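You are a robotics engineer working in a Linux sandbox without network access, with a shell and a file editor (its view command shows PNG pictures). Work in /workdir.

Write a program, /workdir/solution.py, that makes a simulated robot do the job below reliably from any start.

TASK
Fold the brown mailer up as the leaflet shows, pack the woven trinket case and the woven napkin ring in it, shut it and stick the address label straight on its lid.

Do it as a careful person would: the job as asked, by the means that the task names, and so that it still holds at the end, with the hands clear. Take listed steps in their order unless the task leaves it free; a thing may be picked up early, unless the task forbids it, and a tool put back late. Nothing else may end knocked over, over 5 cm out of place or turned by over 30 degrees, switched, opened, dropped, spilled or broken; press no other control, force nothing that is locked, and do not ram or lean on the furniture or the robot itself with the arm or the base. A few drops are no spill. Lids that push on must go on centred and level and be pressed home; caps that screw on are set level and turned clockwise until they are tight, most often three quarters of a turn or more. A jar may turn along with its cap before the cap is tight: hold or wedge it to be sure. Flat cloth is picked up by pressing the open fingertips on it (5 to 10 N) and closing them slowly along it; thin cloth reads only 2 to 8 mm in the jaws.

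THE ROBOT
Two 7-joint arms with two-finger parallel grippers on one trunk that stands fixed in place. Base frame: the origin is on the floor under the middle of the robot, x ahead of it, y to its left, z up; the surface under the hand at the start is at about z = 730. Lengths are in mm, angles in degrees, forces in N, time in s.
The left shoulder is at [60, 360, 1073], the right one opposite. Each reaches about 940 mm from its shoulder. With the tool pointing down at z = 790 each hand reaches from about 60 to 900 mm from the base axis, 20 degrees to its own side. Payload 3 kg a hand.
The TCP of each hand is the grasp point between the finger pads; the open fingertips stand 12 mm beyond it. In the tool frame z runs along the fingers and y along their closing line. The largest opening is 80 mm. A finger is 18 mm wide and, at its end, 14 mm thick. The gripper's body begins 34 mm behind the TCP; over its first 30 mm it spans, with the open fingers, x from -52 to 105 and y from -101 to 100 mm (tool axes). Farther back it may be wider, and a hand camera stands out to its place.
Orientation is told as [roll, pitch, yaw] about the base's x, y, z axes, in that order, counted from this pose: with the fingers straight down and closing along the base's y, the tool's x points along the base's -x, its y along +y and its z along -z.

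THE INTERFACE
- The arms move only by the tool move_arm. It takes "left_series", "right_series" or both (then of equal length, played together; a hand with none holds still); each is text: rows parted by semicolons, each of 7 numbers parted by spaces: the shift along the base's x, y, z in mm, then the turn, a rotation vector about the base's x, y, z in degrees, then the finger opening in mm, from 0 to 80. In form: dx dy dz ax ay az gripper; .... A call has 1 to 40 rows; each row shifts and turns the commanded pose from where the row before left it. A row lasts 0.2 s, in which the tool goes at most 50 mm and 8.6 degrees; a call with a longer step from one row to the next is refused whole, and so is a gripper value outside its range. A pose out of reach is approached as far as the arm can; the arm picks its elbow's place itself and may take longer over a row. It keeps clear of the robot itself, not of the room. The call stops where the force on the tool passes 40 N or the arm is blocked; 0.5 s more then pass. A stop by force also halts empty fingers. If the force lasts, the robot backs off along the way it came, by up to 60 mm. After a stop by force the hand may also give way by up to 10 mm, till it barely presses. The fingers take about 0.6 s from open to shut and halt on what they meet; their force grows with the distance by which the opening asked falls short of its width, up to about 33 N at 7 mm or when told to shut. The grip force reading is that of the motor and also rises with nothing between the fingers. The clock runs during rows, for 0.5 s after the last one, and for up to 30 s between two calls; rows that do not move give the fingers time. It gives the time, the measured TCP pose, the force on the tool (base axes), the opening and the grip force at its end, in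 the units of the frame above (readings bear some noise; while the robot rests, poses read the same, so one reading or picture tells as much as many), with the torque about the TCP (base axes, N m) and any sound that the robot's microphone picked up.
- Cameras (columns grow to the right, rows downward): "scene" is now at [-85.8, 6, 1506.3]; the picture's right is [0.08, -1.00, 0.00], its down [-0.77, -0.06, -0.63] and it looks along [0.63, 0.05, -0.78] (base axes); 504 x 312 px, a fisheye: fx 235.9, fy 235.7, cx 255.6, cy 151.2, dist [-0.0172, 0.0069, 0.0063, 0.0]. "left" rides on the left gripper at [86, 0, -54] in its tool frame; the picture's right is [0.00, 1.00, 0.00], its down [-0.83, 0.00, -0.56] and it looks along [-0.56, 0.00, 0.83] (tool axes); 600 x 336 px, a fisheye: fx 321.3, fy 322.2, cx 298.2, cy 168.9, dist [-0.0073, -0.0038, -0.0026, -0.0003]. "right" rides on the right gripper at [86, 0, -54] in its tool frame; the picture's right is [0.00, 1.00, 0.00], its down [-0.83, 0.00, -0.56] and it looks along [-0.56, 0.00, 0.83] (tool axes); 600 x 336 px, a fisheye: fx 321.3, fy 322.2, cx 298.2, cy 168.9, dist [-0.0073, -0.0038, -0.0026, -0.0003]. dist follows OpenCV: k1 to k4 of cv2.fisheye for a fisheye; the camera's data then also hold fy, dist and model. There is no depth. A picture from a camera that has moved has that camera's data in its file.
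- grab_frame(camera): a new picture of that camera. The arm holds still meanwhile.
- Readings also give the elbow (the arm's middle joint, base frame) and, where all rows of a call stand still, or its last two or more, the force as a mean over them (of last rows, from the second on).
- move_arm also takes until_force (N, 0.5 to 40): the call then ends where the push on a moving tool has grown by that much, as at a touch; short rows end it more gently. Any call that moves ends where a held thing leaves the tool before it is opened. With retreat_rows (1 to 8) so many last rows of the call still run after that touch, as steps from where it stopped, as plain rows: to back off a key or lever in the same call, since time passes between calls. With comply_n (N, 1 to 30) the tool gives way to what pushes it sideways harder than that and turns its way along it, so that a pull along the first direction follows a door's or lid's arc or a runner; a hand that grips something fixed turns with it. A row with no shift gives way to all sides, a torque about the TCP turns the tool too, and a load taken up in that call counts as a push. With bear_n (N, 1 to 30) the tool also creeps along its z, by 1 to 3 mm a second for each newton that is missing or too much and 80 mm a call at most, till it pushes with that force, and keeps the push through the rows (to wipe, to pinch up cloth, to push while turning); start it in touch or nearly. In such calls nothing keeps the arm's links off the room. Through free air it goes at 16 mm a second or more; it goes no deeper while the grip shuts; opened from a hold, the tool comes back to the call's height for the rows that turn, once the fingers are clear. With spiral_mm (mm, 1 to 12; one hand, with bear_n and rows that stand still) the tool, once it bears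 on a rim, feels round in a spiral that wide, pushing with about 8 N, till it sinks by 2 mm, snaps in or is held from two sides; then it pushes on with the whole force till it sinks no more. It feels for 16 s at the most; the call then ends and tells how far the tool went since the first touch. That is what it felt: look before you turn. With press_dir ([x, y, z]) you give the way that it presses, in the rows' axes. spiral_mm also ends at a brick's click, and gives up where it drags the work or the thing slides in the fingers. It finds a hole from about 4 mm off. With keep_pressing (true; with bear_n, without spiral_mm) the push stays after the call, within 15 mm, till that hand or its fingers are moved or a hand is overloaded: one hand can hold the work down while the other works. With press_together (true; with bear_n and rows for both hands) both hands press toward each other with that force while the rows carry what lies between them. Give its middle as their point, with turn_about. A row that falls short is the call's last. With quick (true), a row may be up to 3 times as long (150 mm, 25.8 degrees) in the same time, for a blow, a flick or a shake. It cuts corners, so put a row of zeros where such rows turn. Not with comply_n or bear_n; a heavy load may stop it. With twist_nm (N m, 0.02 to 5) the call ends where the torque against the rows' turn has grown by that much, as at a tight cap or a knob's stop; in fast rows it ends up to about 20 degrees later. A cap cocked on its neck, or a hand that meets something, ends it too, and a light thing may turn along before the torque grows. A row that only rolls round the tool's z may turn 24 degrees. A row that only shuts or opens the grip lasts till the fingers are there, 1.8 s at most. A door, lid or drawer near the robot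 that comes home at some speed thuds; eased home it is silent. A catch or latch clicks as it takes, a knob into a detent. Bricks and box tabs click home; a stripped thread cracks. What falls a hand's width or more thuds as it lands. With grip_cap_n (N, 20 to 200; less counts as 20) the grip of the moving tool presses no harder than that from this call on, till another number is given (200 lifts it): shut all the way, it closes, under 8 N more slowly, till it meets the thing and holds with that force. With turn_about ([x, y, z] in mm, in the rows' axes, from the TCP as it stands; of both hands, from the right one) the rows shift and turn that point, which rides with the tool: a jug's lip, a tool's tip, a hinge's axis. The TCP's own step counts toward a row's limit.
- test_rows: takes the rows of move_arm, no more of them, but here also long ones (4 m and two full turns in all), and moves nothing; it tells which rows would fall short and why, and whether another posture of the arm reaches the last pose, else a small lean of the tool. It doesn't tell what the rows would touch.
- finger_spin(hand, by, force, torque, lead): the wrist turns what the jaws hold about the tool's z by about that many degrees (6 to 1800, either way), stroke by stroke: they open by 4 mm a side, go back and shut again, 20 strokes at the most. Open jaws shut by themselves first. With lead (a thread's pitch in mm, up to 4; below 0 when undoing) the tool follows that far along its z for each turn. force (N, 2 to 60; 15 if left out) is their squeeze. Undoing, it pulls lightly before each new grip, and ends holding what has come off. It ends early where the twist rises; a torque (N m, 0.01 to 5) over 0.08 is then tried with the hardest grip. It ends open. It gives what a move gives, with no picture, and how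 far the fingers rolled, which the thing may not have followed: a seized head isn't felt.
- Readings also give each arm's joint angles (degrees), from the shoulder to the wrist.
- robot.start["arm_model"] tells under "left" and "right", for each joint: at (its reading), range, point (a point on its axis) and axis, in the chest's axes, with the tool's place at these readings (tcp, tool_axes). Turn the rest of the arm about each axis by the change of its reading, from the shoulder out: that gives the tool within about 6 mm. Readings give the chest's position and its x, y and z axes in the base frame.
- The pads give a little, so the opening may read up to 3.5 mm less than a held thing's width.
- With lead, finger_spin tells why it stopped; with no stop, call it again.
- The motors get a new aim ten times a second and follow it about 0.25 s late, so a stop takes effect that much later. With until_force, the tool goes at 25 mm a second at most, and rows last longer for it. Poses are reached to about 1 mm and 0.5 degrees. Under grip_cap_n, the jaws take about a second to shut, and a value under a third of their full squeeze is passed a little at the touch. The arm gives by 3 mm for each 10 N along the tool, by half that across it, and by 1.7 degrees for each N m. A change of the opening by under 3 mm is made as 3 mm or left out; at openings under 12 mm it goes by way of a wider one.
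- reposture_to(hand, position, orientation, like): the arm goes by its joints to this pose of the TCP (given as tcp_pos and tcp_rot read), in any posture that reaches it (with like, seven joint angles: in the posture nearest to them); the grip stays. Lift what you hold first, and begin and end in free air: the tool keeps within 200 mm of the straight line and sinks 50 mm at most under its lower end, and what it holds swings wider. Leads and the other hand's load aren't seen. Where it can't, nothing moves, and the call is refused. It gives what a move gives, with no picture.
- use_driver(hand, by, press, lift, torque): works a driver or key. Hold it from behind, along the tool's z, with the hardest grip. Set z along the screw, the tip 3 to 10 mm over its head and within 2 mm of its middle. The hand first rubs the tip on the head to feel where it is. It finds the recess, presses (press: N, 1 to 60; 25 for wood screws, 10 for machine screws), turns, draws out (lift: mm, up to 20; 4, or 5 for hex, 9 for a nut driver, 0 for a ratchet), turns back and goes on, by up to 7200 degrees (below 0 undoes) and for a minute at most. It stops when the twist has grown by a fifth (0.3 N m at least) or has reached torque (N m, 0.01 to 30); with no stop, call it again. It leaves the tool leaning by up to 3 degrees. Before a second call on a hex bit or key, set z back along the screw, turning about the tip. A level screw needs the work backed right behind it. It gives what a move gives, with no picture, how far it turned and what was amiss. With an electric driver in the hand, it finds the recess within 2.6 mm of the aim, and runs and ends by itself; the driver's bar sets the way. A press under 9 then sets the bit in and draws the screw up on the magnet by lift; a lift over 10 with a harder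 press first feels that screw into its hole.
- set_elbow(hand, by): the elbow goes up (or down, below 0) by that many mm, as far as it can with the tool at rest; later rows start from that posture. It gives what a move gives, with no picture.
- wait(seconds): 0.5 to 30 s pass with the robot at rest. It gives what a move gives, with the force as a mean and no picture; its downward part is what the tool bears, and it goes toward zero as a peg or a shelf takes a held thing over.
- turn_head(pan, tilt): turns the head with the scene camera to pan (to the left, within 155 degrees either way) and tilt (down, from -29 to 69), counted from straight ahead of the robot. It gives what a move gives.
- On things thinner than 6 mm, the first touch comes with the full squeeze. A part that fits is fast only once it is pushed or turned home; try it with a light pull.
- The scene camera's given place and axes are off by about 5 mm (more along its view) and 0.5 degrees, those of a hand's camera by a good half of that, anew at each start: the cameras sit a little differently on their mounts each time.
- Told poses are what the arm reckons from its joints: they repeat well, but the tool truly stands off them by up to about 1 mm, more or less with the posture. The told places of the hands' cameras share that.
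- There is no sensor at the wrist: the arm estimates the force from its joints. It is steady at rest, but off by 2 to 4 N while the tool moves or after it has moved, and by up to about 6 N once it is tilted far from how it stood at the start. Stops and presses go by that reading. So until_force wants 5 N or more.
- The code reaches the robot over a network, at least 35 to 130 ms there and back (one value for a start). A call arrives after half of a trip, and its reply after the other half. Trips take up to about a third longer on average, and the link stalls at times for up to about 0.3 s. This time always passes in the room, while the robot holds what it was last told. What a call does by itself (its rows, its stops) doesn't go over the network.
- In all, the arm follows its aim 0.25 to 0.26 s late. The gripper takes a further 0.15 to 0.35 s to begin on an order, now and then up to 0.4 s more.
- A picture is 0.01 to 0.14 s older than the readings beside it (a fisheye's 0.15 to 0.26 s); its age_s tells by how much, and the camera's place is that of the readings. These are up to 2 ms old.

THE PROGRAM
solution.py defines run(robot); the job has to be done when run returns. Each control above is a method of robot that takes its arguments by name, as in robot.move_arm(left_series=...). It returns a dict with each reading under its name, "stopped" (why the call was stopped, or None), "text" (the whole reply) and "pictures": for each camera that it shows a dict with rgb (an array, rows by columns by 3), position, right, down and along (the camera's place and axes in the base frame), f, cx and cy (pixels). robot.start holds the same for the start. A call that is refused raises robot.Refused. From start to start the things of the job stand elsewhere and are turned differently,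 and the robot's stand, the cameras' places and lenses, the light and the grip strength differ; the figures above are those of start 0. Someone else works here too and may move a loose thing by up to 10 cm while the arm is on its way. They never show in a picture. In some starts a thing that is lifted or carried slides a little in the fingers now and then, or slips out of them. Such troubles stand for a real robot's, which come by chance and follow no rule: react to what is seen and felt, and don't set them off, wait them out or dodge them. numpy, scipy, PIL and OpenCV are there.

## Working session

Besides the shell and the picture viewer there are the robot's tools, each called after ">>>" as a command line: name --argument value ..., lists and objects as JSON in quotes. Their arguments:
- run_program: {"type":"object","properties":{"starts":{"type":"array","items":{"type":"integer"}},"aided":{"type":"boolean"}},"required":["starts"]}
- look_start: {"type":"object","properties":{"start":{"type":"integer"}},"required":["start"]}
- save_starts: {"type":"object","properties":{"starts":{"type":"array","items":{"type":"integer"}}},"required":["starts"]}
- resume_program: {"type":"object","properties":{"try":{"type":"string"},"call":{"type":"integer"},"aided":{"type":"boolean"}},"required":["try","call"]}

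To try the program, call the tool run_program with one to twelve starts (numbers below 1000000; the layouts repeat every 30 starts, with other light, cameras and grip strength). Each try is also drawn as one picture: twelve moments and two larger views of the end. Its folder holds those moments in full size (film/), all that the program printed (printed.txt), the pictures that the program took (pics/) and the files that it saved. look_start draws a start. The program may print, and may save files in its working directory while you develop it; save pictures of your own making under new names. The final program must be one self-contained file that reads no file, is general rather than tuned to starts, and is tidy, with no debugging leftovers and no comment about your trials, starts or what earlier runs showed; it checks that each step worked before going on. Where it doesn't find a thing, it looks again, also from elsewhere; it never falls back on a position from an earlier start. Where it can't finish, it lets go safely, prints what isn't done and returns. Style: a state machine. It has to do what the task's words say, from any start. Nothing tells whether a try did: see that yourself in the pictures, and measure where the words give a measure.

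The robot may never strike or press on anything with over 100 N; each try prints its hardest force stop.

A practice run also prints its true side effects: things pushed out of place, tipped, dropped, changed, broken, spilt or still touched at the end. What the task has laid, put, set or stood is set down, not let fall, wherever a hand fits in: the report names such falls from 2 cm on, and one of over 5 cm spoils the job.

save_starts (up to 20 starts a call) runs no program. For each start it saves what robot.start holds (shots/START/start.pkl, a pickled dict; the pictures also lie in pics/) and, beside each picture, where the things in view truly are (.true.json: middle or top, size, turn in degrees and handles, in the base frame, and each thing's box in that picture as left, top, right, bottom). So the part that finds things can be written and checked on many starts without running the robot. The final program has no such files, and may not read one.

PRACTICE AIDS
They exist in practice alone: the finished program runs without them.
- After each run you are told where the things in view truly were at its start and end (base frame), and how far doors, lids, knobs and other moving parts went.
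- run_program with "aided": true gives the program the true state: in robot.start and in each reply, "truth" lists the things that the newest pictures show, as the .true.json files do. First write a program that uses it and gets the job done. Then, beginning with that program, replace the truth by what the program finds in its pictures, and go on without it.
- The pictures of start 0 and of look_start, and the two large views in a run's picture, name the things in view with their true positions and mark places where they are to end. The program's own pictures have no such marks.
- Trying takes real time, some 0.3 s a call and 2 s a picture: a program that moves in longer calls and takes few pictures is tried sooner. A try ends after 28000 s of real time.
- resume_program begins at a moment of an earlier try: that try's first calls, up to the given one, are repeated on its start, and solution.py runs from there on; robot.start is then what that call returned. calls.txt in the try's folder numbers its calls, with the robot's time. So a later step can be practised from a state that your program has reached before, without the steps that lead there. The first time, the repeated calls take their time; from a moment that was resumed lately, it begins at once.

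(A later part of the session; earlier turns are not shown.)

```bash
cd /workdir/fin && head -c 29000 p6.py
```

```text
# ---------------------------------------------------------------- the job

SKIM = 1.2                  # fingertips this high over the table meet the edge of the card
CARRIER = -1                # the left hand carries the things
GRIP_W = 10.0               # the fingertips' height over the foot of a thing in them
PACK_V = -8.0
IN_MAILER = vec(85, 50)
ONE_WALL, TWO_WALLS, WING_AND_LID = (1.5, 4.5), (7.5, 11.5), (4.2, 8.0)     # jaw readings
EAR_SPOTS = grid((120, 126, 132), (-56, 62), (30, 38, 46))
BESIDE_PARCEL = np.vstack([grid(np.arange(-70, 71, 10), (-66, -78), [50]),
                           grid((-112, 112), np.arange(-40, 41, 10), [50])])


def check(holds, complaint):
    if not holds:
        raise Trouble(complaint)


def within(value, limits):
    return limits[0] <= value <= limits[1]


def around(place, reach):
    return [np.arange(-reach, reach + 0.5) + middle for middle in place]


class Job:
    """The state machine. Each state is a method that checks its work and names the next."""

    STEPS = {"finding the things": ("survey", "calibrate"),
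             "folding the mailer up": ("find_blank", "make_room", "bring_to_brink", "raise_walls",
                                       "right_ears", "left_ears", "left_wall", "right_wall"),
             "packing": ("pack",),
             "shutting the lid": ("shut_lid",),
             "sticking the label on": ("take_label", "stick_label")}
    AFTER_TROUBLE = {"bring_to_brink": "find_blank", "raise_walls": "find_blank"}
    TRIES = 4
    VISITS = 14

    def __init__(self, robot):
        self.arms = Arms(robot)
        self.mounts = {}
        self.table = self.mailer = self.brink = self.work = None
        self.holder = None      # the side of the hand that holds the front wall
        self.carried = None
        self.swing = 0

    def run(self, state="survey"):
        visits, failures = Counter(), Counter()
        while state and visits[state] < self.VISITS:
            visits[state] += 1
            try:
                state = getattr(self, state)()
            except Trouble as trouble:
                print(f"{state}: {trouble}")
                failures[state] += 1
                if failures[state] >= self.TRIES:
                    break
                self.withdraw(*(side for side in HAND if side != self.holder))
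                state = self.AFTER_TROUBLE.get(state, state)
        self.withdraw(*HAND)
        with contextlib.suppress(Trouble):
            self.arms.rest(*HAND)
        undone = list(itertools.dropwhile(lambda step: state not in self.STEPS[step], self.STEPS))
        print("Not done: " + ", ".join(undone) if undone else "The mailer is packed and labelled.")

    def withdraw(self, *sides):
        """Set down what is carried, ease the jaws open and rise."""
        arms = self.arms
        for side in sides:
            with contextlib.suppress(Trouble):
                if self.carried and side == CARRIER:
                    self.carried = None
                    arms.feel_down(side, GRIP_W - 5)
                if arms.gap(side) > 1:
                    arms.go(side, Pose(gap=min(80, arms.gap(side) + 15)))
                arms.shift(side, 0, 0, max(0, HIGH - arms.aimed(side).at[2]), step=20)
                arms.resync(side)

    # ------------------------------------------------------------ looking

    def look(self, *cameras):
        self.arms.call("wait", seconds=0.5)
        return [Shot(camera, self.arms.call("grab_frame", camera=camera)["pictures"][camera],
                     self.mounts.get(camera)) for camera in cameras]

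    def views(self):
        """Pictures of the whole table, from one place after another."""
        self.arms.rest(*HAND)
        for pan, tilt in ((0, 52), (25, 52), (-25, 52), (0, 35)):
            self.arms.call("turn_head", pan=pan, tilt=tilt)
            yield from self.look("scene")
        yield from self.look(LEFT, RIGHT)

    def seek(self, name, finder, *shots):
        """What a finder makes of the shots at hand or, failing that, of new views."""
        for shot in itertools.chain(shots, self.views()):
            found = finder(shot)
            if found is not None:
                return found
        raise Trouble(f"the {name} is nowhere to be seen")

    def whole_table(self, cell):
        return (np.arange(self.table.edge - 10, self.table.edge + 520, cell),
                np.arange(-640, 640, cell))

    def seek_mailer(self, shape, *shots):
        def finder(shot):
            guesses = [Frame(self.table.edge + 220, y, yaw).moved(0, -50)
                       for y in (-80, 80) for yaw in range(0, 360, 24)]
            frame, quality = fit([shot], shape, search(shot, shape, guesses))
            return frame if quality > GOOD_FIT else None

        self.mailer = self.seek("mailer", finder, *shots)

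    def seek_thing(self, thing, *shots):
        self.table.things[thing] = self.seek(
            thing.name, lambda shot: find_thing(shot, thing, *self.whole_table(2.0)), *shots)

    def seek_label(self, *shots):
        self.table.label = self.seek(
            "label", lambda shot: fit_label(shot, *self.whole_table(4.0)), *shots)

    def sight_mailer(self, shape, shots):
        """Find the mailer anew in close shots. Tells whether it was there."""
        frame, quality = fit(shots, shape, self.mailer)
        if quality < GOOD_FIT:
            guesses = [self.mailer.moved(turn=turn) for turn in (0, -20, 20)]
            frame, quality = fit(shots, shape, search(shots[0], shape, guesses))
        if quality >= GOOD_FIT:
            self.mailer = frame
        return quality >= GOOD_FIT

    def locate(self, shape, goals):
        """Find the mailer from the given poses, again if it has moved far. Gives the shots."""
        for _ in range(3):
            self.arms.frame = expected = self.mailer
            self.arms.travel(goals)
            shots = self.look(*(HAND[side] for side in goals))
            if not self.sight_mailer(shape, shots):
                self.seek_mailer(shape)
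            elif self.mailer.near(expected, 30, 12):
                self.arms.frame = self.mailer
                return shots
        raise Trouble("the mailer can't be made out")

    def locate_held(self, side):
        """Find the held mailer by the flap on the free hand's side. Gives the shot."""
        self.arms.frame = self.mailer
        for dv in (0, -30):
            self.arms.go(side, sided(side, shifted(OVER_FLAP, 0, dv, 0)))
            shots = self.look(HAND[side])
            frame, quality = fit(shots, RAISED[side], self.mailer, slack=(5, 3, 2))
            if quality >= GOOD_FIT:
                self.arms.frame = self.mailer = frame
                return shots[0]
        raise Trouble("the side flap can't be made out")

    def survey(self):
        scene = next(self.views())
        edge = self.seek("table's edge", lambda shot: front_edge(
            shot, np.arange(195, 560, 2.0), np.arange(-380, 380, 4.0),
            colour_mask(shot.rgb, "brown")), scene)
        self.table = Table(edge, left_end(scene, edge))
        self.seek_mailer(BLANK, scene)
        self.table.leaflet = find_leaflet(scene, edge, self.mailer)
        for thing in THINGS:
            self.seek_thing(thing, scene)
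        self.seek_label(scene)
        return "calibrate"

    def calibrate(self):
        """Learn how the hands' cameras sit, from opposite views of the blank."""
        self.arms.frame = ROOM
        u, v, _ = ROOM.to_local(self.mailer.moved(0, 60).origin)
        shots = []
        for way in (1, -1):
            self.arms.travel({side: Pose(vec(u + 160 * side, max(v + 110 * way, 430), 246),
                                         upright(90 * way), 80) for side in HAND})
            shots += self.look(LEFT, RIGHT)
        fits = [fit(pair, BLANK, self.mailer, calibrate=True) for pair in (shots[::2], shots[1::2])]
        if min(quality for _, quality in fits) < GOOD_FIT:
            self.seek_mailer(BLANK)
            raise Trouble("the blank isn't where it was")
        self.mailer = fits[0][0]
        self.mounts = {shot.camera: shot.mount for shot in shots}
        self.refine_table(shots)
        self.work = self.table.work_place()
        self.brink = self.table.brink_place(self.mailer, self.work)
        return "make_room"

    def refine_table(self, shots):
        """The hands' cameras see the edge and the label more truly than the head does."""
        table = self.table
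        edges = [front_edge(shot, np.arange(-34, 35, 2.0) + table.edge, np.arange(-380, 380, 4.0),
                            shot.silhouette(BLANK, self.mailer)) for shot in shots]
        edges = [edge for edge in edges if edge is not None]
        if edges:
            table.edge = float(np.median(edges))
        label, quality = max((fit([shot], LABEL, table.label, channel=brightness)
                              for shot in shots), key=lambda found: found[1])
        if quality >= GOOD_LABEL:
            table.label = label

    # ------------------------------------------------------------ carrying

    def pick(self, thing, obstacles=()):
        """Find a thing from close by, grip it and lift it. Leaves the arms in its frame."""
        arms, table = self.arms, self.table
        for _ in range(3):
            expected = table.things[thing]
            camera = table.grip_camera(thing, obstacles)
            arms.frame = Frame(*expected, SQUARE)
            arms.travel({CARRIER: grip_pose(thing, (0, 0, 100), camera, thing.opening)})
            place = find_thing(*self.look(HAND[CARRIER]), thing, *around(expected, 130))
            if place is None:
                self.seek_thing(thing)
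                continue
            table.things[thing] = place
            if np.linalg.norm(place - expected) < 20:
                break
        else:
            raise Trouble(f"the {thing.name} can't be made out")
        arms.frame = Frame(*place, SQUARE)
        arms.go(CARRIER, *(grip_pose(thing, (0, 0, w), camera) for w in (70, 32)))
        check(arms.feel_down(CARRIER, GRIP_W) is None, f"the fingers met the {thing.name}")
        arms.go(CARRIER, Pose(gap=0))
        check(within(arms.gap(CARRIER), thing.held), f"the jaws missed the {thing.name}")
        self.carried = thing
        self.carry(grip_pose(thing, (0, 0, GRIP_W + 30), camera), step=15)

    def carry(self, *poses, step=30):
        thing = self.carried
        self.arms.go(CARRIER, *poses, step=step)
        if not within(self.arms.gap(CARRIER), thing.held):
            self.carried = None
            self.table.things[thing] = self.arms.measured(CARRIER).at[:2]
            raise Trouble(f"the {thing.name} slipped out")

    def set_down(self, floor):
        """Lower what is carried till it stands at the given height, and let it go."""
        arms, thing = self.arms, self.carried
        height = arms.feel_down(CARRIER, floor + GRIP_W - 6)
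        if height is None or height > floor + GRIP_W + 10:
            arms.shift(CARRIER, 0, 0, 60, step=15)
            raise Trouble(f"the {thing.name} found no footing")
        self.carried = None
        self.table.things[thing] = arms.frame.to_base(arms.point(CARRIER, thing_part(thing)))[:2]
        arms.go(CARRIER, Pose(gap=max(13, arms.gap(CARRIER) + 7)))
        arms.let_up(CARRIER, 0, 0, 24)
        arms.shift(CARRIER, 0, 0, 60)

    def find_blank(self):
        """See anew where the blank and the things about it are."""
        scene = next(self.views())
        self.seek_mailer(BLANK, scene)
        for thing in THINGS:
            self.seek_thing(thing, scene)
        return "make_room"

    def make_room(self):
        """Move the things that lie where the blank or the hands will pass."""
        table = self.table
        busy = table.busy(self.mailer, self.brink, self.work)
        for thing in table.in_the_way(busy):
            parking = Frame(*table.parking_place(thing, busy), SQUARE)
            self.pick(thing)
            self.arms.frame = parking
            self.carry(grip_pose(thing, (0, 0, GRIP_W + 30)))
            self.carry(grip_pose(thing, (0, 0, GRIP_W + 14)))
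            self.set_down(0)
        return "bring_to_brink"

    # ------------------------------------------------------------ folding

    def bring_to_brink(self):
        """Slide the blank, caged between the fingers, till it stands out over the edge."""
        arms = self.arms
        frames, holds = self.table.stroke(self.mailer, self.brink)
        print("   holds", holds, len(frames))  # DEV

        def cage(*stations):
            return {side: Leg([nook_pose(frame, *holds[side], slack, height)
                               for frame, slack, height in stations]) for side in HAND}

        arms.frame, expected = ROOM, self.mailer
        arms.travel({side: leg.poses[0] for side, leg in cage((expected, 12, 150)).items()}, 162)
        if not self.sight_mailer(BLANK, self.look(LEFT, RIGHT)):
            return "find_blank"
        if not self.mailer.near(expected, 15, 6):
            return "make_room"
        arms.move(cage(*[(self.mailer, 12, w) for w in (100, 50, 20, 9)]))
        closing = [(self.mailer, *station) for station in (
            (12, 4), (11, 2.2), (10, SKIM), (8, SKIM), (4, SKIM), (1.5, SKIM))]
        stations = closing + [(frame, 1.5, SKIM) for frame in frames]
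        self.mailer = stations[arms.skim(cage(*stations))][0]
        arms.move(cage((self.mailer, 5, 4), (self.mailer, 10, 30), (self.mailer, 10, 150)))
        if not self.sight_mailer(BLANK, self.look(LEFT, RIGHT)):
            return "find_blank"
        return "raise_walls" if self.table.at_brink(self.mailer, self.brink) else "make_room"

    def raise_walls(self):
        """Pin the back wall, lift the front edge till the floor stands, and crease both."""
        arms = self.arms
        arms.frame = expected = self.mailer
        roll = np.interp(self.mailer.x, (306, 318), (12, 18))
        over_edge = pose((LIFT_U, -70, 90), lift_pose(0, LIFT_REACH, roll).axes, 80)
        arms.travel({-1: sided(-1, over_edge), 1: pin_pose(90)}, 162, twist=20)
        check(self.sight_mailer(BLANK, self.look(LEFT, RIGHT)), "the blank can't be made out")
        if not self.mailer.near(expected, 6, 3):
            return "make_room"
        arms.frame = self.mailer
        arms.move({-1: Leg([sided(-1, lift_pose(0, 169, roll))], 25), 1: Leg([pin_pose(8)], 25)})
        check(arms.go(1, pin_pose(-5), until_force=6), "the back wall wasn't felt")
        arms.bear(1, 18, 1.2, keep_pressing=True)
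        touched = arms.go(-1, sided(-1, lift_pose(0, 153, roll)), step=3, until_force=5)
        ahead = arms.point(-1, (0, 0, 0))[1] - lift_pose(0, LIFT_REACH, roll).at[1]
        check(touched and abs(ahead) < 4.5, "the front edge wasn't felt")
        arms.frame = self.mailer = self.mailer.moved(0, ahead / 2)
        arms.play(-1, stand_floor_up(roll))
        check(within(arms.gap(-1), ONE_WALL), "the front wall isn't in the jaws")
        self.holder = -1
        arms.let_up(1, 0, 15, 20)
        arms.go(1, shifted(pin_pose(150), 60, 40, 0), ASIDE)
        standing, nearer = arms.aimed(-1), self.mailer.x - max(FAR, self.table.edge - 25)
        if nearer > 0 and not arms.reaches(-1, crease_walls(143)):
            arms.frame = self.mailer = self.mailer.moved(0, -nearer)
            arms.go(-1, standing, step=15)
        bend = next((bend for bend in (143, 137, 131) if arms.reaches(-1, crease_walls(bend))), 125)
        print("   bend", bend)  # DEV
        arms.play(-1, crease_walls(bend))
        held = sided(-1, hold_pose(LIFT_U, 42.5))
        arms.go(-1, held)
        arms.frame = self.mailer = self.work
        arms.go(-1, held, step=15)
        arms.untwist(-1, 20, stride=10)
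        arms.go(-1, sided(-1, hold_pose(LIFT_U, 39)))
        check(within(arms.gap(-1), ONE_WALL), "the front wall slipped out")
        return "right_ears"

    def hold_front_wall(self, side, depth=39, gap=40, tip=4):
        """Let a hand take the front wall and bear lightly on it; the other lets go."""
        arms = self.arms
        if self.holder != side:
            arms.go(side, sided(side, hold_pose(150, 160, gap)))
            arms.untwist(side, 20)
            arms.play(side, take_front_wall(depth, gap, tip))
            check(within(arms.gap(side), ONE_WALL), "the front wall isn't in the jaws")
            arms.shift(side, 0, 0, -2.5)
            self.let_go()
            self.holder = side

    def let_go(self):
        if self.holder:
            self.arms.go(self.holder, Pose(gap=40))
            self.arms.shift(self.holder, 12 * self.holder, 0, 70)
            self.holder = None

    def fold_ears(self, side):
        """The holder bears hard meanwhile, or the mailer would turn in its jaws."""
        arms = self.arms
        self.hold_front_wall(-side)
        self.locate_held(side)
        *folding, leaving = fold_back_ear()
        arms.limber(side, fold_back_ear() + fold_front_ear())
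        arms.shift(-side, 0, 0, -3.5)
        try:
            arms.play(side, folding)
            stayed = within(arms.gap(-side), ONE_WALL)
            print("   holder", arms.gap(-side), arms.reading(-side, "wrist_force"), arms.reading(-side, "torque"))  # DEV
            arms.play(side, [leaving, *fold_front_ear()])
        finally:
            arms.shift(-side, 0, 0, 3.5)
        check(stayed, "the mailer gave way")
        standing_out = brown_share(self.locate_held(side), EAR_SPOTS * (side, 1, 1),
                                   RAISED[side], self.mailer)
        check(standing_out < 0.3, "an ear still stands out")

    def right_ears(self):
        self.fold_ears(1)
        return "left_ears"

    def left_ears(self):
        self.fold_ears(-1)
        self.arms.play(-1, straighten_back_wall())
        return "left_wall"

    def wedge_under_flap(self, side):
        """The holder tips the mailer so that the other hand gets its fingertips under the flap."""
        arms, held = self.arms, self.arms.aimed(-side)
        pivot = -side * SIDE_HINGE * U
        turns = [rot(V, -side * angle) for angle in np.linspace(0, 9, 7)]
        tipped = [Pose(pivot + turn @ (held.at - pivot), turn @ held.axes) for turn in turns]
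        arms.go(side, sided(side, wedge_pose(250, 90)))
        arms.move({-side: Leg(tipped[1:]), side: Leg([sided(side, wedge_pose(230, 12))], 15)})
        arms.go(side, sided(side, wedge_pose(203, 12)), step=8)
        arms.go(-side, *tipped[-2::-1])

    def lock_wall(self, side):
        """Clamp the double wall and press it down till its tabs click into the floor."""
        arms = self.arms
        clicks = arms.clicks
        arms.play(side, [Leg([clamp_pose(19, 0, 86)] * 5)])
        for _ in range(3):
            outer = 95.7 - arms.gap(side) / 2
            arms.play(side, [Leg([clamp_pose(w, 0, outer) for w in np.linspace(19, 21.5, 6)])])
            if arms.gap(side) < TWO_WALLS[1]:
                break
        check(within(arms.gap(side), TWO_WALLS), "the inner wall isn't folded in")
        for gap in (9.5, 10, 9, 10.5, 9.5):
            arms.play(side, [Leg([clamp_pose(20, 18)] * 3),
                             Leg([clamp_pose(19, gap)] * 5 + [clamp_pose(16, gap)])])
            for _ in range(5):
                if arms.clicks == clicks:
                    arms.bear(side, 28, 1.6)
            arms.bear(side, 25, 1.6)
            arms.go(side, Pose(gap=18))
            arms.let_up(side, 0, 0, 12)
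            if arms.clicks > clicks:
                break
        arms.go(side, Pose(gap=30))
        arms.shift(side, 0, 0, 70)
        return arms.clicks > clicks

    def fold_side_wall(self, side):
        self.hold_front_wall(-side)
        self.locate_held(side)
        self.arms.limber(side, raise_flap() + roll_flap_over())
        self.wedge_under_flap(side)
        self.arms.play(side, raise_flap() + roll_flap_over())
        check(self.lock_wall(side), "the side wall's tabs didn't click")

    def left_wall(self):
        self.fold_side_wall(-1)
        return "right_wall"

    def right_wall(self):
        self.fold_side_wall(1)
        self.let_go()
        self.arms.rest(1)
        return "pack"

    # ------------------------------------------------------------ packing and shutting

    def pack(self):
        """Look into the mailer and put in the first thing that isn't there."""
        arms = self.arms
        shot, = self.locate(TRAY, {CARRIER: OVER_TRAY})
        missing = [thing for thing in THINGS if not self.lies_in_mailer(thing, shot)]
        if not missing:
            return "shut_lid"
        thing = missing[0]
        self.pick(thing, [(self.mailer, MAILER_BLOCK)])
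        arms.frame = self.mailer
        over_spot = grip_pose(thing, (thing.spot, -25, 80))
        self.carry(*approach_tray(thing, arms.aimed(CARRIER)), over_spot)
        expected = self.mailer
        check(self.sight_mailer(TRAY, self.look(HAND[CARRIER]))
              and self.mailer.near(expected, 110, 30), "the mailer isn't where it was")
        arms.frame = self.mailer
        self.carry(*(grip_pose(thing, (thing.spot, PACK_V, w)) for w in (80, 45)), step=15)
        self.set_down(CARD)
        return "pack"

    def lies_in_mailer(self, thing, shot):
        place = find_thing(shot, thing, *around(self.mailer.origin[:2], 110), base=CARD)
        return place is not None and (abs(self.mailer.to_local((*place, 0))[:2]) < IN_MAILER).all()

    def shut_lid(self):
        """Fold the wings and the tuck flap in, then swing the lid down and press it."""
        arms = self.arms
        arms.frame = self.mailer
        arms.travel({1: ASIDE}, twist=-5)
        self.hold_front_wall(-1, depth=46, gap=20, tip=0)
        arms.play(1, fold_wing())
        check(within(arms.gap(1), WING_AND_LID), "the right wing isn't in the jaws")
        arms.shift(1, 0, 0, -2)
        self.let_go()
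        arms.shift(-1, -110, 0, 70)
        arms.play(-1, fold_wing())
        check(within(arms.gap(-1), WING_AND_LID), "the left wing isn't in the jaws")
        arms.play(-1, leave_wing() + fold_tuck())
        arms.play(1, leave_wing() + square_wing() + [Leg([ASIDE])])
        frame, quality = fit(self.look(RIGHT), TRAY, self.mailer, slack=(5, 5, 2))
        if quality >= GOOD_FIT:
            arms.frame = self.mailer = frame
        arms.play(-1, lower_lid() + [dwell(6)])
        arms.shift(-1, 0, 0, 12, step=3)
        arms.shift(-1, 0, 0, 70, step=10)
        shot, = self.locate(PARCEL, {-1: OVER_PARCEL})
        check(brown_share(shot, BESIDE_PARCEL, PARCEL, self.mailer) < 0.15, "a flap is left out")
        return "take_label"

    # ------------------------------------------------------------ labelling

    def pose_for_label(self):
        """Put the right arm in a posture from which it can peel the label. Gives that motion."""
        arms, ways = self.arms, []
        for roll, swing, seed in itertools.product((48, 42, 36), (0, -20, 20), PEELING_POSTURES):
            legs = peel_label(roll, swing)
            angles, room = arms.joints_for(1, legs[0].poses[-1], seed)
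            ways.append((min(room, 12) + roll - abs(swing) / 10 - seed[2] / 15, swing, legs, angles))
        for _, self.swing, legs, angles in sorted(ways, key=lambda way: -way[0])[:8]:
            first = legs[0].poses[0]
            print("   way", _, self.swing, angles)  # DEV
            with contextlib.suppress(Trouble):
                arms.reposture(1, first, arms.joints_for(1, first, angles)[0])
                if arms.reaches(1, legs):
                    return legs
        raise Trouble("the label is out of reach")

    def take_label(self):
        arms, table = self.arms, self.table
        arms.frame = self.mailer
        arms.travel({-1: sided(-1, ASIDE)})
        for _ in range(3):
            arms.frame = expected = table.label
            arms.travel({1: OVER_LABEL})
            label = fit_label(*self.look(RIGHT), *around(expected.origin[:2], 170))
            if label is None:
                self.seek_label()
                continue
            table.label = label
            if label.near(expected, 25, 12):
                break
        else:
            raise Trouble("the label can't be made out")
        arms.frame = table.label
        arms.play(1, self.pose_for_label())
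        check(within(arms.gap(1), (0.15, 1.5)), "the label isn't in the jaws")
        return "stick_label"

    def stick_label(self):
        """Lay the label's far end on the lid, hold it there, let the near end go and dab it on."""
        arms = self.arms
        self.locate(PARCEL, {-1: OVER_PARCEL})
        waiting = shifted(presser_pose(110, 170), -145, 0, 0)
        arms.travel({-1: waiting}, 200)
        arms.shift(1, 0, 0, 30)
        over_lid = shifted(label_pose(40, self.swing), 0, 0, 90)
        arms.reposture(1, over_lid, arms.joints_for(1, over_lid, LAYING_POSTURE)[0])
        arms.play(1, lay_label(self.swing))
        arms.go(-1, presser_pose(90, 88), presser_pose(36, 68))
        arms.go(-1, presser_pose(36, 60), step=4)
        arms.bear(-1, 8, 1, keep_pressing=True)
        arms.play(1, release_label(self.swing))
        arms.let_up(-1, 0, 4, 16)
        arms.go(-1, presser_pose(60, 110), waiting)
        arms.shift(1, 170, 30, 80)
        for dabbing in dab_label():
            arms.go(-1, *dabbing[:2])
            arms.go(-1, *dabbing[2:], until_force=12)
        arms.shift(-1, 0, 0, 20, step=8)
        shots = self.locate(PARCEL, {-1: OVER_PARCEL})
        spot = self.mailer.moved(*LABEL_SPOT)
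        label, quality = fit(shots, STUCK_LABEL, spot, channel=brightness)
        if quality < GOOD_FIT or not label.near(spot, 20, 10):
            print("stick_label: the label isn't seen on its spot")
            return "take_label"
        return None


def run(robot):
    Job(robot).run()
```

```bash
cd /workdir/fin && cat p2.py dev.py; cat L T ed.py; ls /workdir/runs | tail -20
```

```text
# ---------------------------------------------------------------- seeing

GOOD_FIT, GOOD_LABEL = 0.55, 0.7    # the share of a shape's edges that must be seen


class Shot:
    """A fisheye picture. Its colours are told relative to those of the table top."""

    def __init__(self, camera, picture, mount=None):
        self.camera = camera
        self.mount = np.zeros(6) if mount is None else mount
        self.position = vec(*picture["position"])
        self.axes = np.column_stack([picture["right"], picture["down"], picture["along"]])
        self.focal = vec(picture["f"], picture.get("fy", picture["f"]))
        self.centre = vec(picture["cx"], picture["cy"])
        self.distortion = [*picture.get("dist", (0, 0, 0, 0))][::-1] + [1]
        rgb = np.asarray(picture["rgb"], np.float32)
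        self.rgb = rgb / self._table_colour(rgb)

    def _table_colour(self, rgb):
        spots = grid(range(300, 800, 8), range(-480, 480, 8), [TABLE])
        colours = sample(rgb, self.project(spots))
        colours = colours[colours[:, 2] > 0]
        if len(colours) < 50:
            colours = rgb.reshape(-1, 3)
        bright = np.median(colours[colours[:, 2] >= np.percentile(colours[:, 2], 80)], 0)
        r, g, b = (colours / bright).T
        return np.median(colours[(abs(r - b) < 0.1 * (r + b)) & (g > 0.55)], 0).astype(np.float32)

    def project(self, points, mount=None):
        """Pixels of points in the base frame; mount corrects the camera's told pose."""
        mount = self.mount if mount is None else mount
        local = (np.asarray(points, float) - self.position) @ self.axes - mount[:3]
        local = local @ Rotation.from_rotvec(mount[3:], degrees=True).as_matrix()
        radius = np.hypot(local[..., 0], local[..., 1]) + 1e-9
        angle = np.minimum(np.arctan2(radius, local[..., 2]), 1.4)
        scale = angle * np.polyval(self.distortion, angle ** 2) / radius
        return self.centre + self.focal * local[..., :2] * scale[..., None]

    def in_view(self, pixels, margin=0):
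        size = vec(*self.rgb.shape[1::-1]) - 1
        return ((pixels >= margin) & (pixels <= size - margin)).all(-1)

    def top_view(self, xs, ys, height):
        """The picture laid out on a level plane (rows along x), and that plane's points."""
        x, y = np.meshgrid(xs, ys, indexing="ij")
        points = np.dstack([x, y, np.full(x.shape, TABLE + height)])
        return sample(self.rgb, self.project(points), outside=1.0), points

    def silhouette(self, shape, frame, zoom=1):
        rows, columns = self.rgb.shape[:2]
        mask = np.zeros((rows * zoom, columns * zoom), np.uint8)
        for face in shape.faces:
            outline = self.project(frame.to_base(face)) * zoom
            cv2.fillPoly(mask, [np.round(outline * 16).astype(np.int32)], 1, shift=4)
        return mask


def sample(image, pixels, outside=0.0):
    """Values of an image between its pixels."""
    at = np.moveaxis(pixels[..., ::-1], -1, 0)
    if image.ndim == 2:
        return ndimage.map_coordinates(image, at, order=1, cval=outside, output=np.float32)
    return np.stack([sample(image[..., i], pixels, outside) for i in range(3)], -1)


def contrast(a, b):
    return (a - b) / (a + b + 0.02)


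def colour_mask(rgb, colour):
    r, g, b = np.moveaxis(cv2.GaussianBlur(rgb, (0, 0), 0.8), -1, 0)
    red = contrast(r, g) > 0.25
    if colour == "red":
        return red & (r > 0.2)
    if colour == "brown":
        return (contrast(r, b) > 0.11) & (r > 0.2) & (contrast(r, g) > 0.03) & ~red
    return (g < 0.68) & (contrast(2 * g, r + b) > 0.02) & (contrast(r, g) < 0.02)


def brownness(rgb):
    return rgb[..., 0] - rgb[..., 2]


def brightness(rgb):
    return rgb.mean(-1) / 2


def blobs(mask, closing=0):
    """The filled patches of a mask, the largest first."""
    mask = mask.astype(np.uint8)
    if closing:
        disc = cv2.getStructuringElement(cv2.MORPH_ELLIPSE, (2 * closing + 1,) * 2)
        mask = cv2.morphologyEx(mask, cv2.MORPH_CLOSE, disc)
    outlines = cv2.findContours(mask, cv2.RETR_EXTERNAL, cv2.CHAIN_APPROX_NONE)[0]
    for outline in sorted(outlines, key=cv2.contourArea, reverse=True)[:12]:
        yield cv2.drawContours(np.zeros_like(mask), [outline], -1, 1, -1) > 0


def search(shot, shape, guesses):
    """The rough frame of a brown shape: the best that any of the guesses slides into."""
    brown = colour_mask(shot.rgb, "brown")
    distance = np.minimum(ndimage.distance_transform_edt(~brown), shot.focal[0] / 8)
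    points = np.vstack(shape.faces)
    points = points[::max(1, len(points) // 150)]

    def cost(frames):
        pixels = shot.project([frame.to_base(points) for frame in frames])
        seen = shot.in_view(pixels)
        return ((sample(distance, pixels) * seen).sum(1) + 2 * (~seen).sum(1)) / len(points)

    def slide(frame, steps):
        for step in steps:
            for _ in range(8):
                moves = grid(*[(0, -step, step)] * 2, (0, -step / 3, step / 3))
                frames = [frame.moved(*move) for move in moves]
                best = int(np.argmin(cost(frames)))
                frame = frames[best]
                if best == 0:
                    break
        return frame

    frames = [slide(guess, (30, 12)) for guess in guesses]
    frames = [slide(frames[i], (6, 3)) for i in np.argsort(cost(frames))[:3]]
    return frames[int(np.argmin(cost(frames)))]


def read_edges(shot, shape, frame, reach, channel):
    """Where a shape's silhouette truly runs in a picture, within reach (pixels) of the guess."""
    base = frame.to_base(shape.points)
    pixels = shot.project(base)
    tangents = shot.project(base + shape.directions @ frame.axes.T) - pixels
    normals = tangents[:, ::-1] * (1, -1) / (np.linalg.norm(tangents, axis=1)[:, None] + 1e-9)
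    cover = shot.silhouette(shape, frame, zoom=4)
    ahead, behind = (sample(cover, 4 * (pixels + d * normals)) > 0 for d in (0.7, -0.7))
    normals[ahead] *= -1
    keep = (ahead != behind) & shot.in_view(pixels, reach + 3)
    keep &= sample(cover, 4 * (pixels + 4 * normals)) == 0
    pixels, normals = pixels[keep], normals[keep]
    offsets = np.arange(-reach - 3, reach + 3.1, 0.25)
    profiles = sample(channel(shot.rgb), pixels[:, None] + normals[:, None] * offsets[:, None])
    drops = -ndimage.gaussian_filter1d(profiles, 4, order=1, mode="nearest")[:, 12:-12] * 4
    found = offsets[12:-12][drops.argmax(1)]
    sharp = (drops.max(1) > 0.025) & (abs(found) < reach)
    return shape.points[keep], normals, pixels + normals * found[:, None], sharp


def fit(shots, shape, guess, slack=(15, 15, 6), channel=brownness, calibrate=False):
    """Fit a shape's frame to its edges. Gives the frame and the share of edges that agree.

    slack tells how far the guess may be off. With calibrate the shots are of one camera,
    whose mount is fitted too and left in them.
    """
    spread = vec(*slack, *((2, 2, 2, 0.15, 0.15, 0.15) if calibrate else ()))
    state = np.zeros(len(spread))

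    def mount(shot, x):
        return x[3:] if calibrate else shot.mount

    def misses(x):
        frame = guess.moved(*x[:3])
        return np.concatenate([
            ((shot.project(frame.to_base(points), mount(shot, x)) - found) * normals).sum(1)
            for shot, (points, normals, found, _) in zip(shots, readings)])

    for reach in (14, 8, 4, 3):
        readings = [read_edges(shot, shape, guess.moved(*state[:3]), reach, channel)
                    for shot in shots]
        sharp = np.concatenate([reading[3] for reading in readings])
        if sharp.sum() < 12:
            return guess, 0.0
        for _ in range(4):
            miss = misses(state)
            slopes = np.array([(misses(state + d) - miss) / 0.01
                               for d in np.eye(len(state)) * 0.01])
            weighted = slopes * sharp / (1 + (miss / (reach / 4)) ** 2) / 8
            state = state - np.linalg.solve(weighted @ slopes.T + np.diag(spread ** -2),
                                            weighted @ miss + state / spread ** 2)
        for shot in shots:
            shot.mount = mount(shot, state)
    return guess.moved(*state[:3]), float((sharp & (abs(misses(state)) < 1.5)).mean())


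def front_edge(shot, xs, ys, hidden):
    """x of the table's front edge: the farthest clear step down to the darker floor, or None.

    hidden masks the part of the picture that shows the mailer.
    """
    view, points = shot.top_view(xs, ys, 0)
    slopes = ndimage.gaussian_filter1d(view[..., 2], 1.5, axis=0, order=1, mode="nearest")
    hidden = sample(hidden.astype(np.uint8), shot.project(points), outside=1) > 0
    slopes[ndimage.binary_dilation(hidden, iterations=4)] = np.nan
    slope = np.array([np.nanmedian(row) if np.isfinite(row).sum() > 15 else 0 for row in slopes])
    peaks = (slope == ndimage.maximum_filter1d(slope, 7)) & (slope > max(0.012, slope.max() / 2))
    return float(xs[peaks].max()) if peaks.any() else None


def left_end(shot, edge):
    """y of the table's left end, which shows as a faint straight step."""
    ys = np.arange(400, 780, 4.0)
    view, _ = shot.top_view(np.arange(edge + 120, edge + 430, 4.0), ys, 0)
    slopes = ndimage.gaussian_filter1d(view.mean(-1), 1.5, order=1, mode="nearest")
    return float(ys[abs(np.median(slopes, 0)).argmax()])


def find_thing(shot, thing, xs, ys, base=0.0):
    """(x, y) of a round thing of its colour and size within the given ranges, or None."""
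    view, points = shot.top_view(xs, ys, base + thing.height / 2)
    cell = xs[1] - xs[0]
    for blob in blobs(colour_mask(view, thing.colour), closing=round(5 / cell)):
        hull = cv2.convexHull(points[blob][:, :2].astype(np.float32))
        width, length = sorted(cv2.minAreaRect(hull)[1])
        if 1.3 < width / thing.radius < 2.7 and length / thing.radius < 3.8:
            moments = cv2.moments(hull)
            return vec(moments["m10"], moments["m01"]) / moments["m00"]
    return None


def find_label(shot, xs, ys):
    """The label's frame (v from its free end into the feeder): white with dark on three sides."""
    view, points = shot.top_view(xs, ys, LABEL_W)
    light = np.clip((view[..., 1] - 0.55) / 0.3, 0, 1).astype(np.float32)
    reach = np.arange(-120, 121, xs[1] - xs[0])
    offsets = grid(reach, reach, [0])
    best, found = 0.72, None
    for yaw in range(0, 360, 6):
        u, v, _ = (offsets @ Frame(0, 0, yaw).axes).T
        label = (abs(u) < 30) & (abs(v) < 40)
        rim = (abs(u) < 56) & (v > -14) & (v < 66) & ~label
        top = (abs(u) < 56) & (v >= 66) & (v < 98)
        kernel = label / label.sum() - 0.7 * rim / rim.sum() - 0.3 * top / top.sum()
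        scores = cv2.filter2D(light, -1, kernel.reshape(len(reach), -1).astype(np.float32))
        at = np.unravel_index(scores.argmax(), scores.shape)
        if scores[at] > best:
            best, found = scores[at], Frame(*points[at][:2], yaw)
    return found


def fit_label(shot, xs, ys):
    rough = find_label(shot, xs, ys)
    if rough is None:
        return None
    frame, quality = fit([shot], LABEL, rough, channel=brightness)
    return frame if quality >= GOOD_LABEL else None


def brown_share(shot, points, shape, frame):
    """How many of the points look brown, of those that the shape does not account for."""
    pixels = shot.project(frame.to_base(points))
    cover = ndimage.binary_dilation(shot.silhouette(shape, frame), iterations=3)
    pixels = pixels[sample(cover.astype(np.uint8), pixels, outside=1) == 0]
    if len(pixels) == 0:
        return 0.0
    return float((sample(colour_mask(shot.rgb, "brown").astype(np.uint8), pixels) > 0.5).mean())


def find_leaflet(shot, edge, mailer):
    """(x of its foot, y of its middle), from the brown drawings on it; None if unseen."""
    view, points = shot.top_view(np.arange(edge + 330, edge + 560, 4.0),
                                 np.arange(-500, 500, 4.0), 0)
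    on_mailer = ndimage.binary_dilation(shot.silhouette(BLANK, mailer), iterations=5)
    on_mailer = sample(on_mailer.astype(np.uint8), shot.project(points)) > 0
    drawn = colour_mask(view, "brown") & ~on_mailer
    drawn = points[ndimage.binary_opening(drawn, iterations=2)]
    if len(drawn) < 100:
        return None
    return np.percentile(drawn[:, 0], 2) - 35, np.percentile(drawn[:, 1], (2, 98)).mean()



# ================= development harness
import builtins, pickle, os, sys, time, traceback
_log = open('log.txt', 'w')
np.set_printoptions(precision=1, suppress=True, linewidth=250)
def print(*a): builtins.print(*a, file=_log); _log.flush()
_T = {}; _n = [0]; _last = ['']; _job = [None]
_SHT = {'brown mailer ': '', 'right ': 'R', 'left ': 'L', ' wall': '', 'wall ': '', 'lid wing': 'wing', 'tuck flap': 'tuck', ' ear': 'Ear'}
def _short(n):
    for a, c in _SHT.items(): n = n.replace(a, c)
    return n
def _FR(n):
    t = _T.get(n); return t and Frame(*t['centre'][:2], t['yaw'])
_shown = {}
def _delta():
    out = []
    for n, t in sorted(_T.items()):
        if 'now' in t:
            if abs(t['now'] - _shown.get(n, 0)) > 2.5: _shown[n] = t['now']; out.append('%s=%.0f' % (_short(n), t['now']))
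        elif 'centre' in t and 'yaw' in t:
            p = vec(*t['centre'], t['yaw'], t.get('tilt', 0))
            if n not in _shown or abs(p - _shown[n]).max() > 2.5: _shown[n] = p; out.append('%s%s' % (n.split()[-1], p.astype(int).tolist()))
    return ' '.join(out).replace(', ', ',')
_call = Arms.call
def call(self, control, **a):
    r = _call(self, control, **a); _n[0] += 1
    for t in r.get('truth') or []: _T[t['name']] = t
    extra = [l[:200] for l in r['text'].split('\n') if l and not l.startswith(('clock', 'left_', 'right_', 'chest', 'head pan', 'stops so far', 'left joints allow', 'right joints allow', 'taken', 'every'))]
    extra = ['touch' if 'as was asked' in l else l for l in extra]
    f = [x for x in traceback.extract_stack()[:-1] if x.name not in ('move', 'go', 'play', 'shift', 'travel', 'call', '<listcomp>', 'reposture')][-1]
    if control in ('move_arm', 'reposture_to'):
        ss = [s for s in HAND if HAND[s] + '_series' in a or a.get('hand') == HAND[s]]
        d = ' '.join('%s%s g%.1f F%s' % (HAND[s][0], np.round(self.point(s)).astype(int).tolist() if self.point(s)[2] > 7 else np.round(self.point(s), 1).tolist(), self.gap(s), np.round(self.frame.axes.T @ self.reading(s, 'wrist_force')).astype(int).tolist()) for s in ss).replace(', ', ',')
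        J = ' J' + str([np.round(self.reading(s, 'joint angles')).astype(int).tolist() for s in ss]).replace(', ', ',')
        print(_n[0], 't%.0f' % self.readings['clock'], f.name[:9], d, '|', _delta(), *(['!!', *extra] if extra else []), J)
    elif control == 'test_rows': print(_n[0], 'test', r['text'][:300])
    elif control == 'grab_frame':
        d = _delta()
        if d: print(_n[0], 'pic', a['camera'], d)
    return r
Arms.call = call
_fit = fit
def fit(shots, shape, guess, *a, **k):
    fr, q = _fit(shots, shape, guess, *a, **k)
    name = [n for n, s in dict(BLANK=BLANK, R1=RAISED[1], L1=RAISED[-1], TRAY=TRAY, PARCEL=PARCEL, LABEL=LABEL, STUCK=STUCK_LABEL).items() if s is shape][0]
    t = _FR('address label' if name in ('LABEL', 'STUCK') else 'brown mailer')
    print('   fit', _n[0], name, [s.camera for s in shots], 'q%.2f' % q, vec(fr.x, fr.y, fr.yaw), 'moved', guess.offset(fr), 'err', t and t.offset(fr), *([s.mount for s in shots[:2]] if k.get('calibrate') else []))
    return fr, q
_ft = find_thing
def find_thing(shot, thing, *a, **k):
    p = _ft(shot, thing, *a, **k); t = _T.get('woven ' + thing.name)
    print('   thing', _n[0], thing.name, p, 'err', None if p is None or t is None else p - t['centre'][:2]); return p
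_bs = brown_share
def brown_share(*a):
    v = _bs(*a); print('   brown', v); return v
class Halt(Exception): pass
def _wrap(name):
    f = getattr(Job, name)
    def g(self):
        if name == STOP: raise Halt()
        print('==', name, 'call', _n[0], 't%.0f' % self.arms.readings['clock'], 'cpu%.0f' % time.process_time(), *[np.round(self.arms.reading(s, 'joint angles')).astype(int) for s in HAND])
        d = {k: v for k, v in self.__dict__.items() if k != 'arms'}
        fr = lambda x: x and (x.x, x.y, x.yaw)
        t = d['table']
        st = dict(state=name, n=_n[0], aim={s: tuple(p) for s, p in self.arms.aim.items()}, frame=fr(self.arms.frame), T=_T,
                  frames={k: fr(v) for k, v in d.items() if isinstance(v, Frame)}, carried=self.carried and self.carried.name,
                  plain={k: v for k, v in d.items() if not isinstance(v, (Frame, Table, Thing)) and k not in ('packed',)},
                  table=t and (t.edge, t.left, t.leaflet, fr(t.label), {k.name: v for k, v in t.things.items()}))
        pickle.dump(st, open('state_%d.pkl' % _n[0], 'wb'))
        try: return f(self)
        except Trouble as e:
            if STRICT and name not in ('make_room', 'pack', 'bring_to_brink', 'calibrate'): print('TROUBLE', name, e); raise Halt()
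            raise
    setattr(Job, name, g)
for _s in itertools.chain(*Job.STEPS.values()): _wrap(_s)
def run(robot):
    job = Job(robot); state = 'survey'
    for t in robot.start.get('truth') or []: _T[t['name']] = t
    if RESUME:
        st = pickle.load(open(RESUME, 'rb')); state = st['state']; _n[0] = st['n']; _T.update(st['T'])
        job.arms.aim = {s: Pose(*p) for s, p in st['aim'].items()}; job.arms.frame = Frame(*st['frame'])
        job.__dict__.update(st['plain']); job.__dict__.update({k: Frame(*v) for k, v in st['frames'].items()})
        by = {t.name: t for t in THINGS}; job.carried = by.get(st['carried'])
        e, l, lf, lab, th = st['table']; job.table = Table(e, l); job.table.leaflet = lf; job.table.label = Frame(*lab); job.table.things = {by[k]: v for k, v in th.items()}
    try: job.run(state)
    except Halt:
        for c in ('scene', LEFT, RIGHT): job.arms.call('grab_frame', camera=c)
    except Exception: print(traceback.format_exc())
    _shown.clear(); print('END t%.0f' % job.arms.readings['clock'], _delta())
#!/bin/bash
# L prefix [tail lines] [width]
cd /workdir/runs; date +%T; for r in $1*; do echo "#### $r"; tail -${2:-30} $r/log.txt | sed "${4:-s/ J\[\[.*//}" | cut -c1-${3:-210}; tail -3 $r/printed.txt; done
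#!/bin/bash
# T run from to [width] [j] : part of a log between two patterns
f=/workdir/runs/$1/log.txt; echo "## $1"
if [ -n "$5" ]; then sed -n "/$2/,/$3/p" $f | sed 's/label\[.*leaflet[^ ]* //' | cut -c1-${4:-190}; else sed -n "/$2/,/$3/p" $f | sed 's/ J\[\[.*//; s/label\[.*leaflet[^ ]* //' | cut -c1-${4:-190}; fi
def sub(f,*pairs):
    s=open(f).read()
    for a,b in zip(pairs[::2],pairs[1::2]):
        assert s.count(a)==1,(f,s.count(a),a)
        s=s.replace(a,b)
    open(f,'w').write(s)
067_start21
067_start24
067_start26
068_start13
068_start18
068_start22
068_start24
069_start24
070_start13
070_start18
070_start22
070_start24
071_start18
072_start0
072_start10
072_start17
072_start2
072_start23
072_start29
073_start0
```

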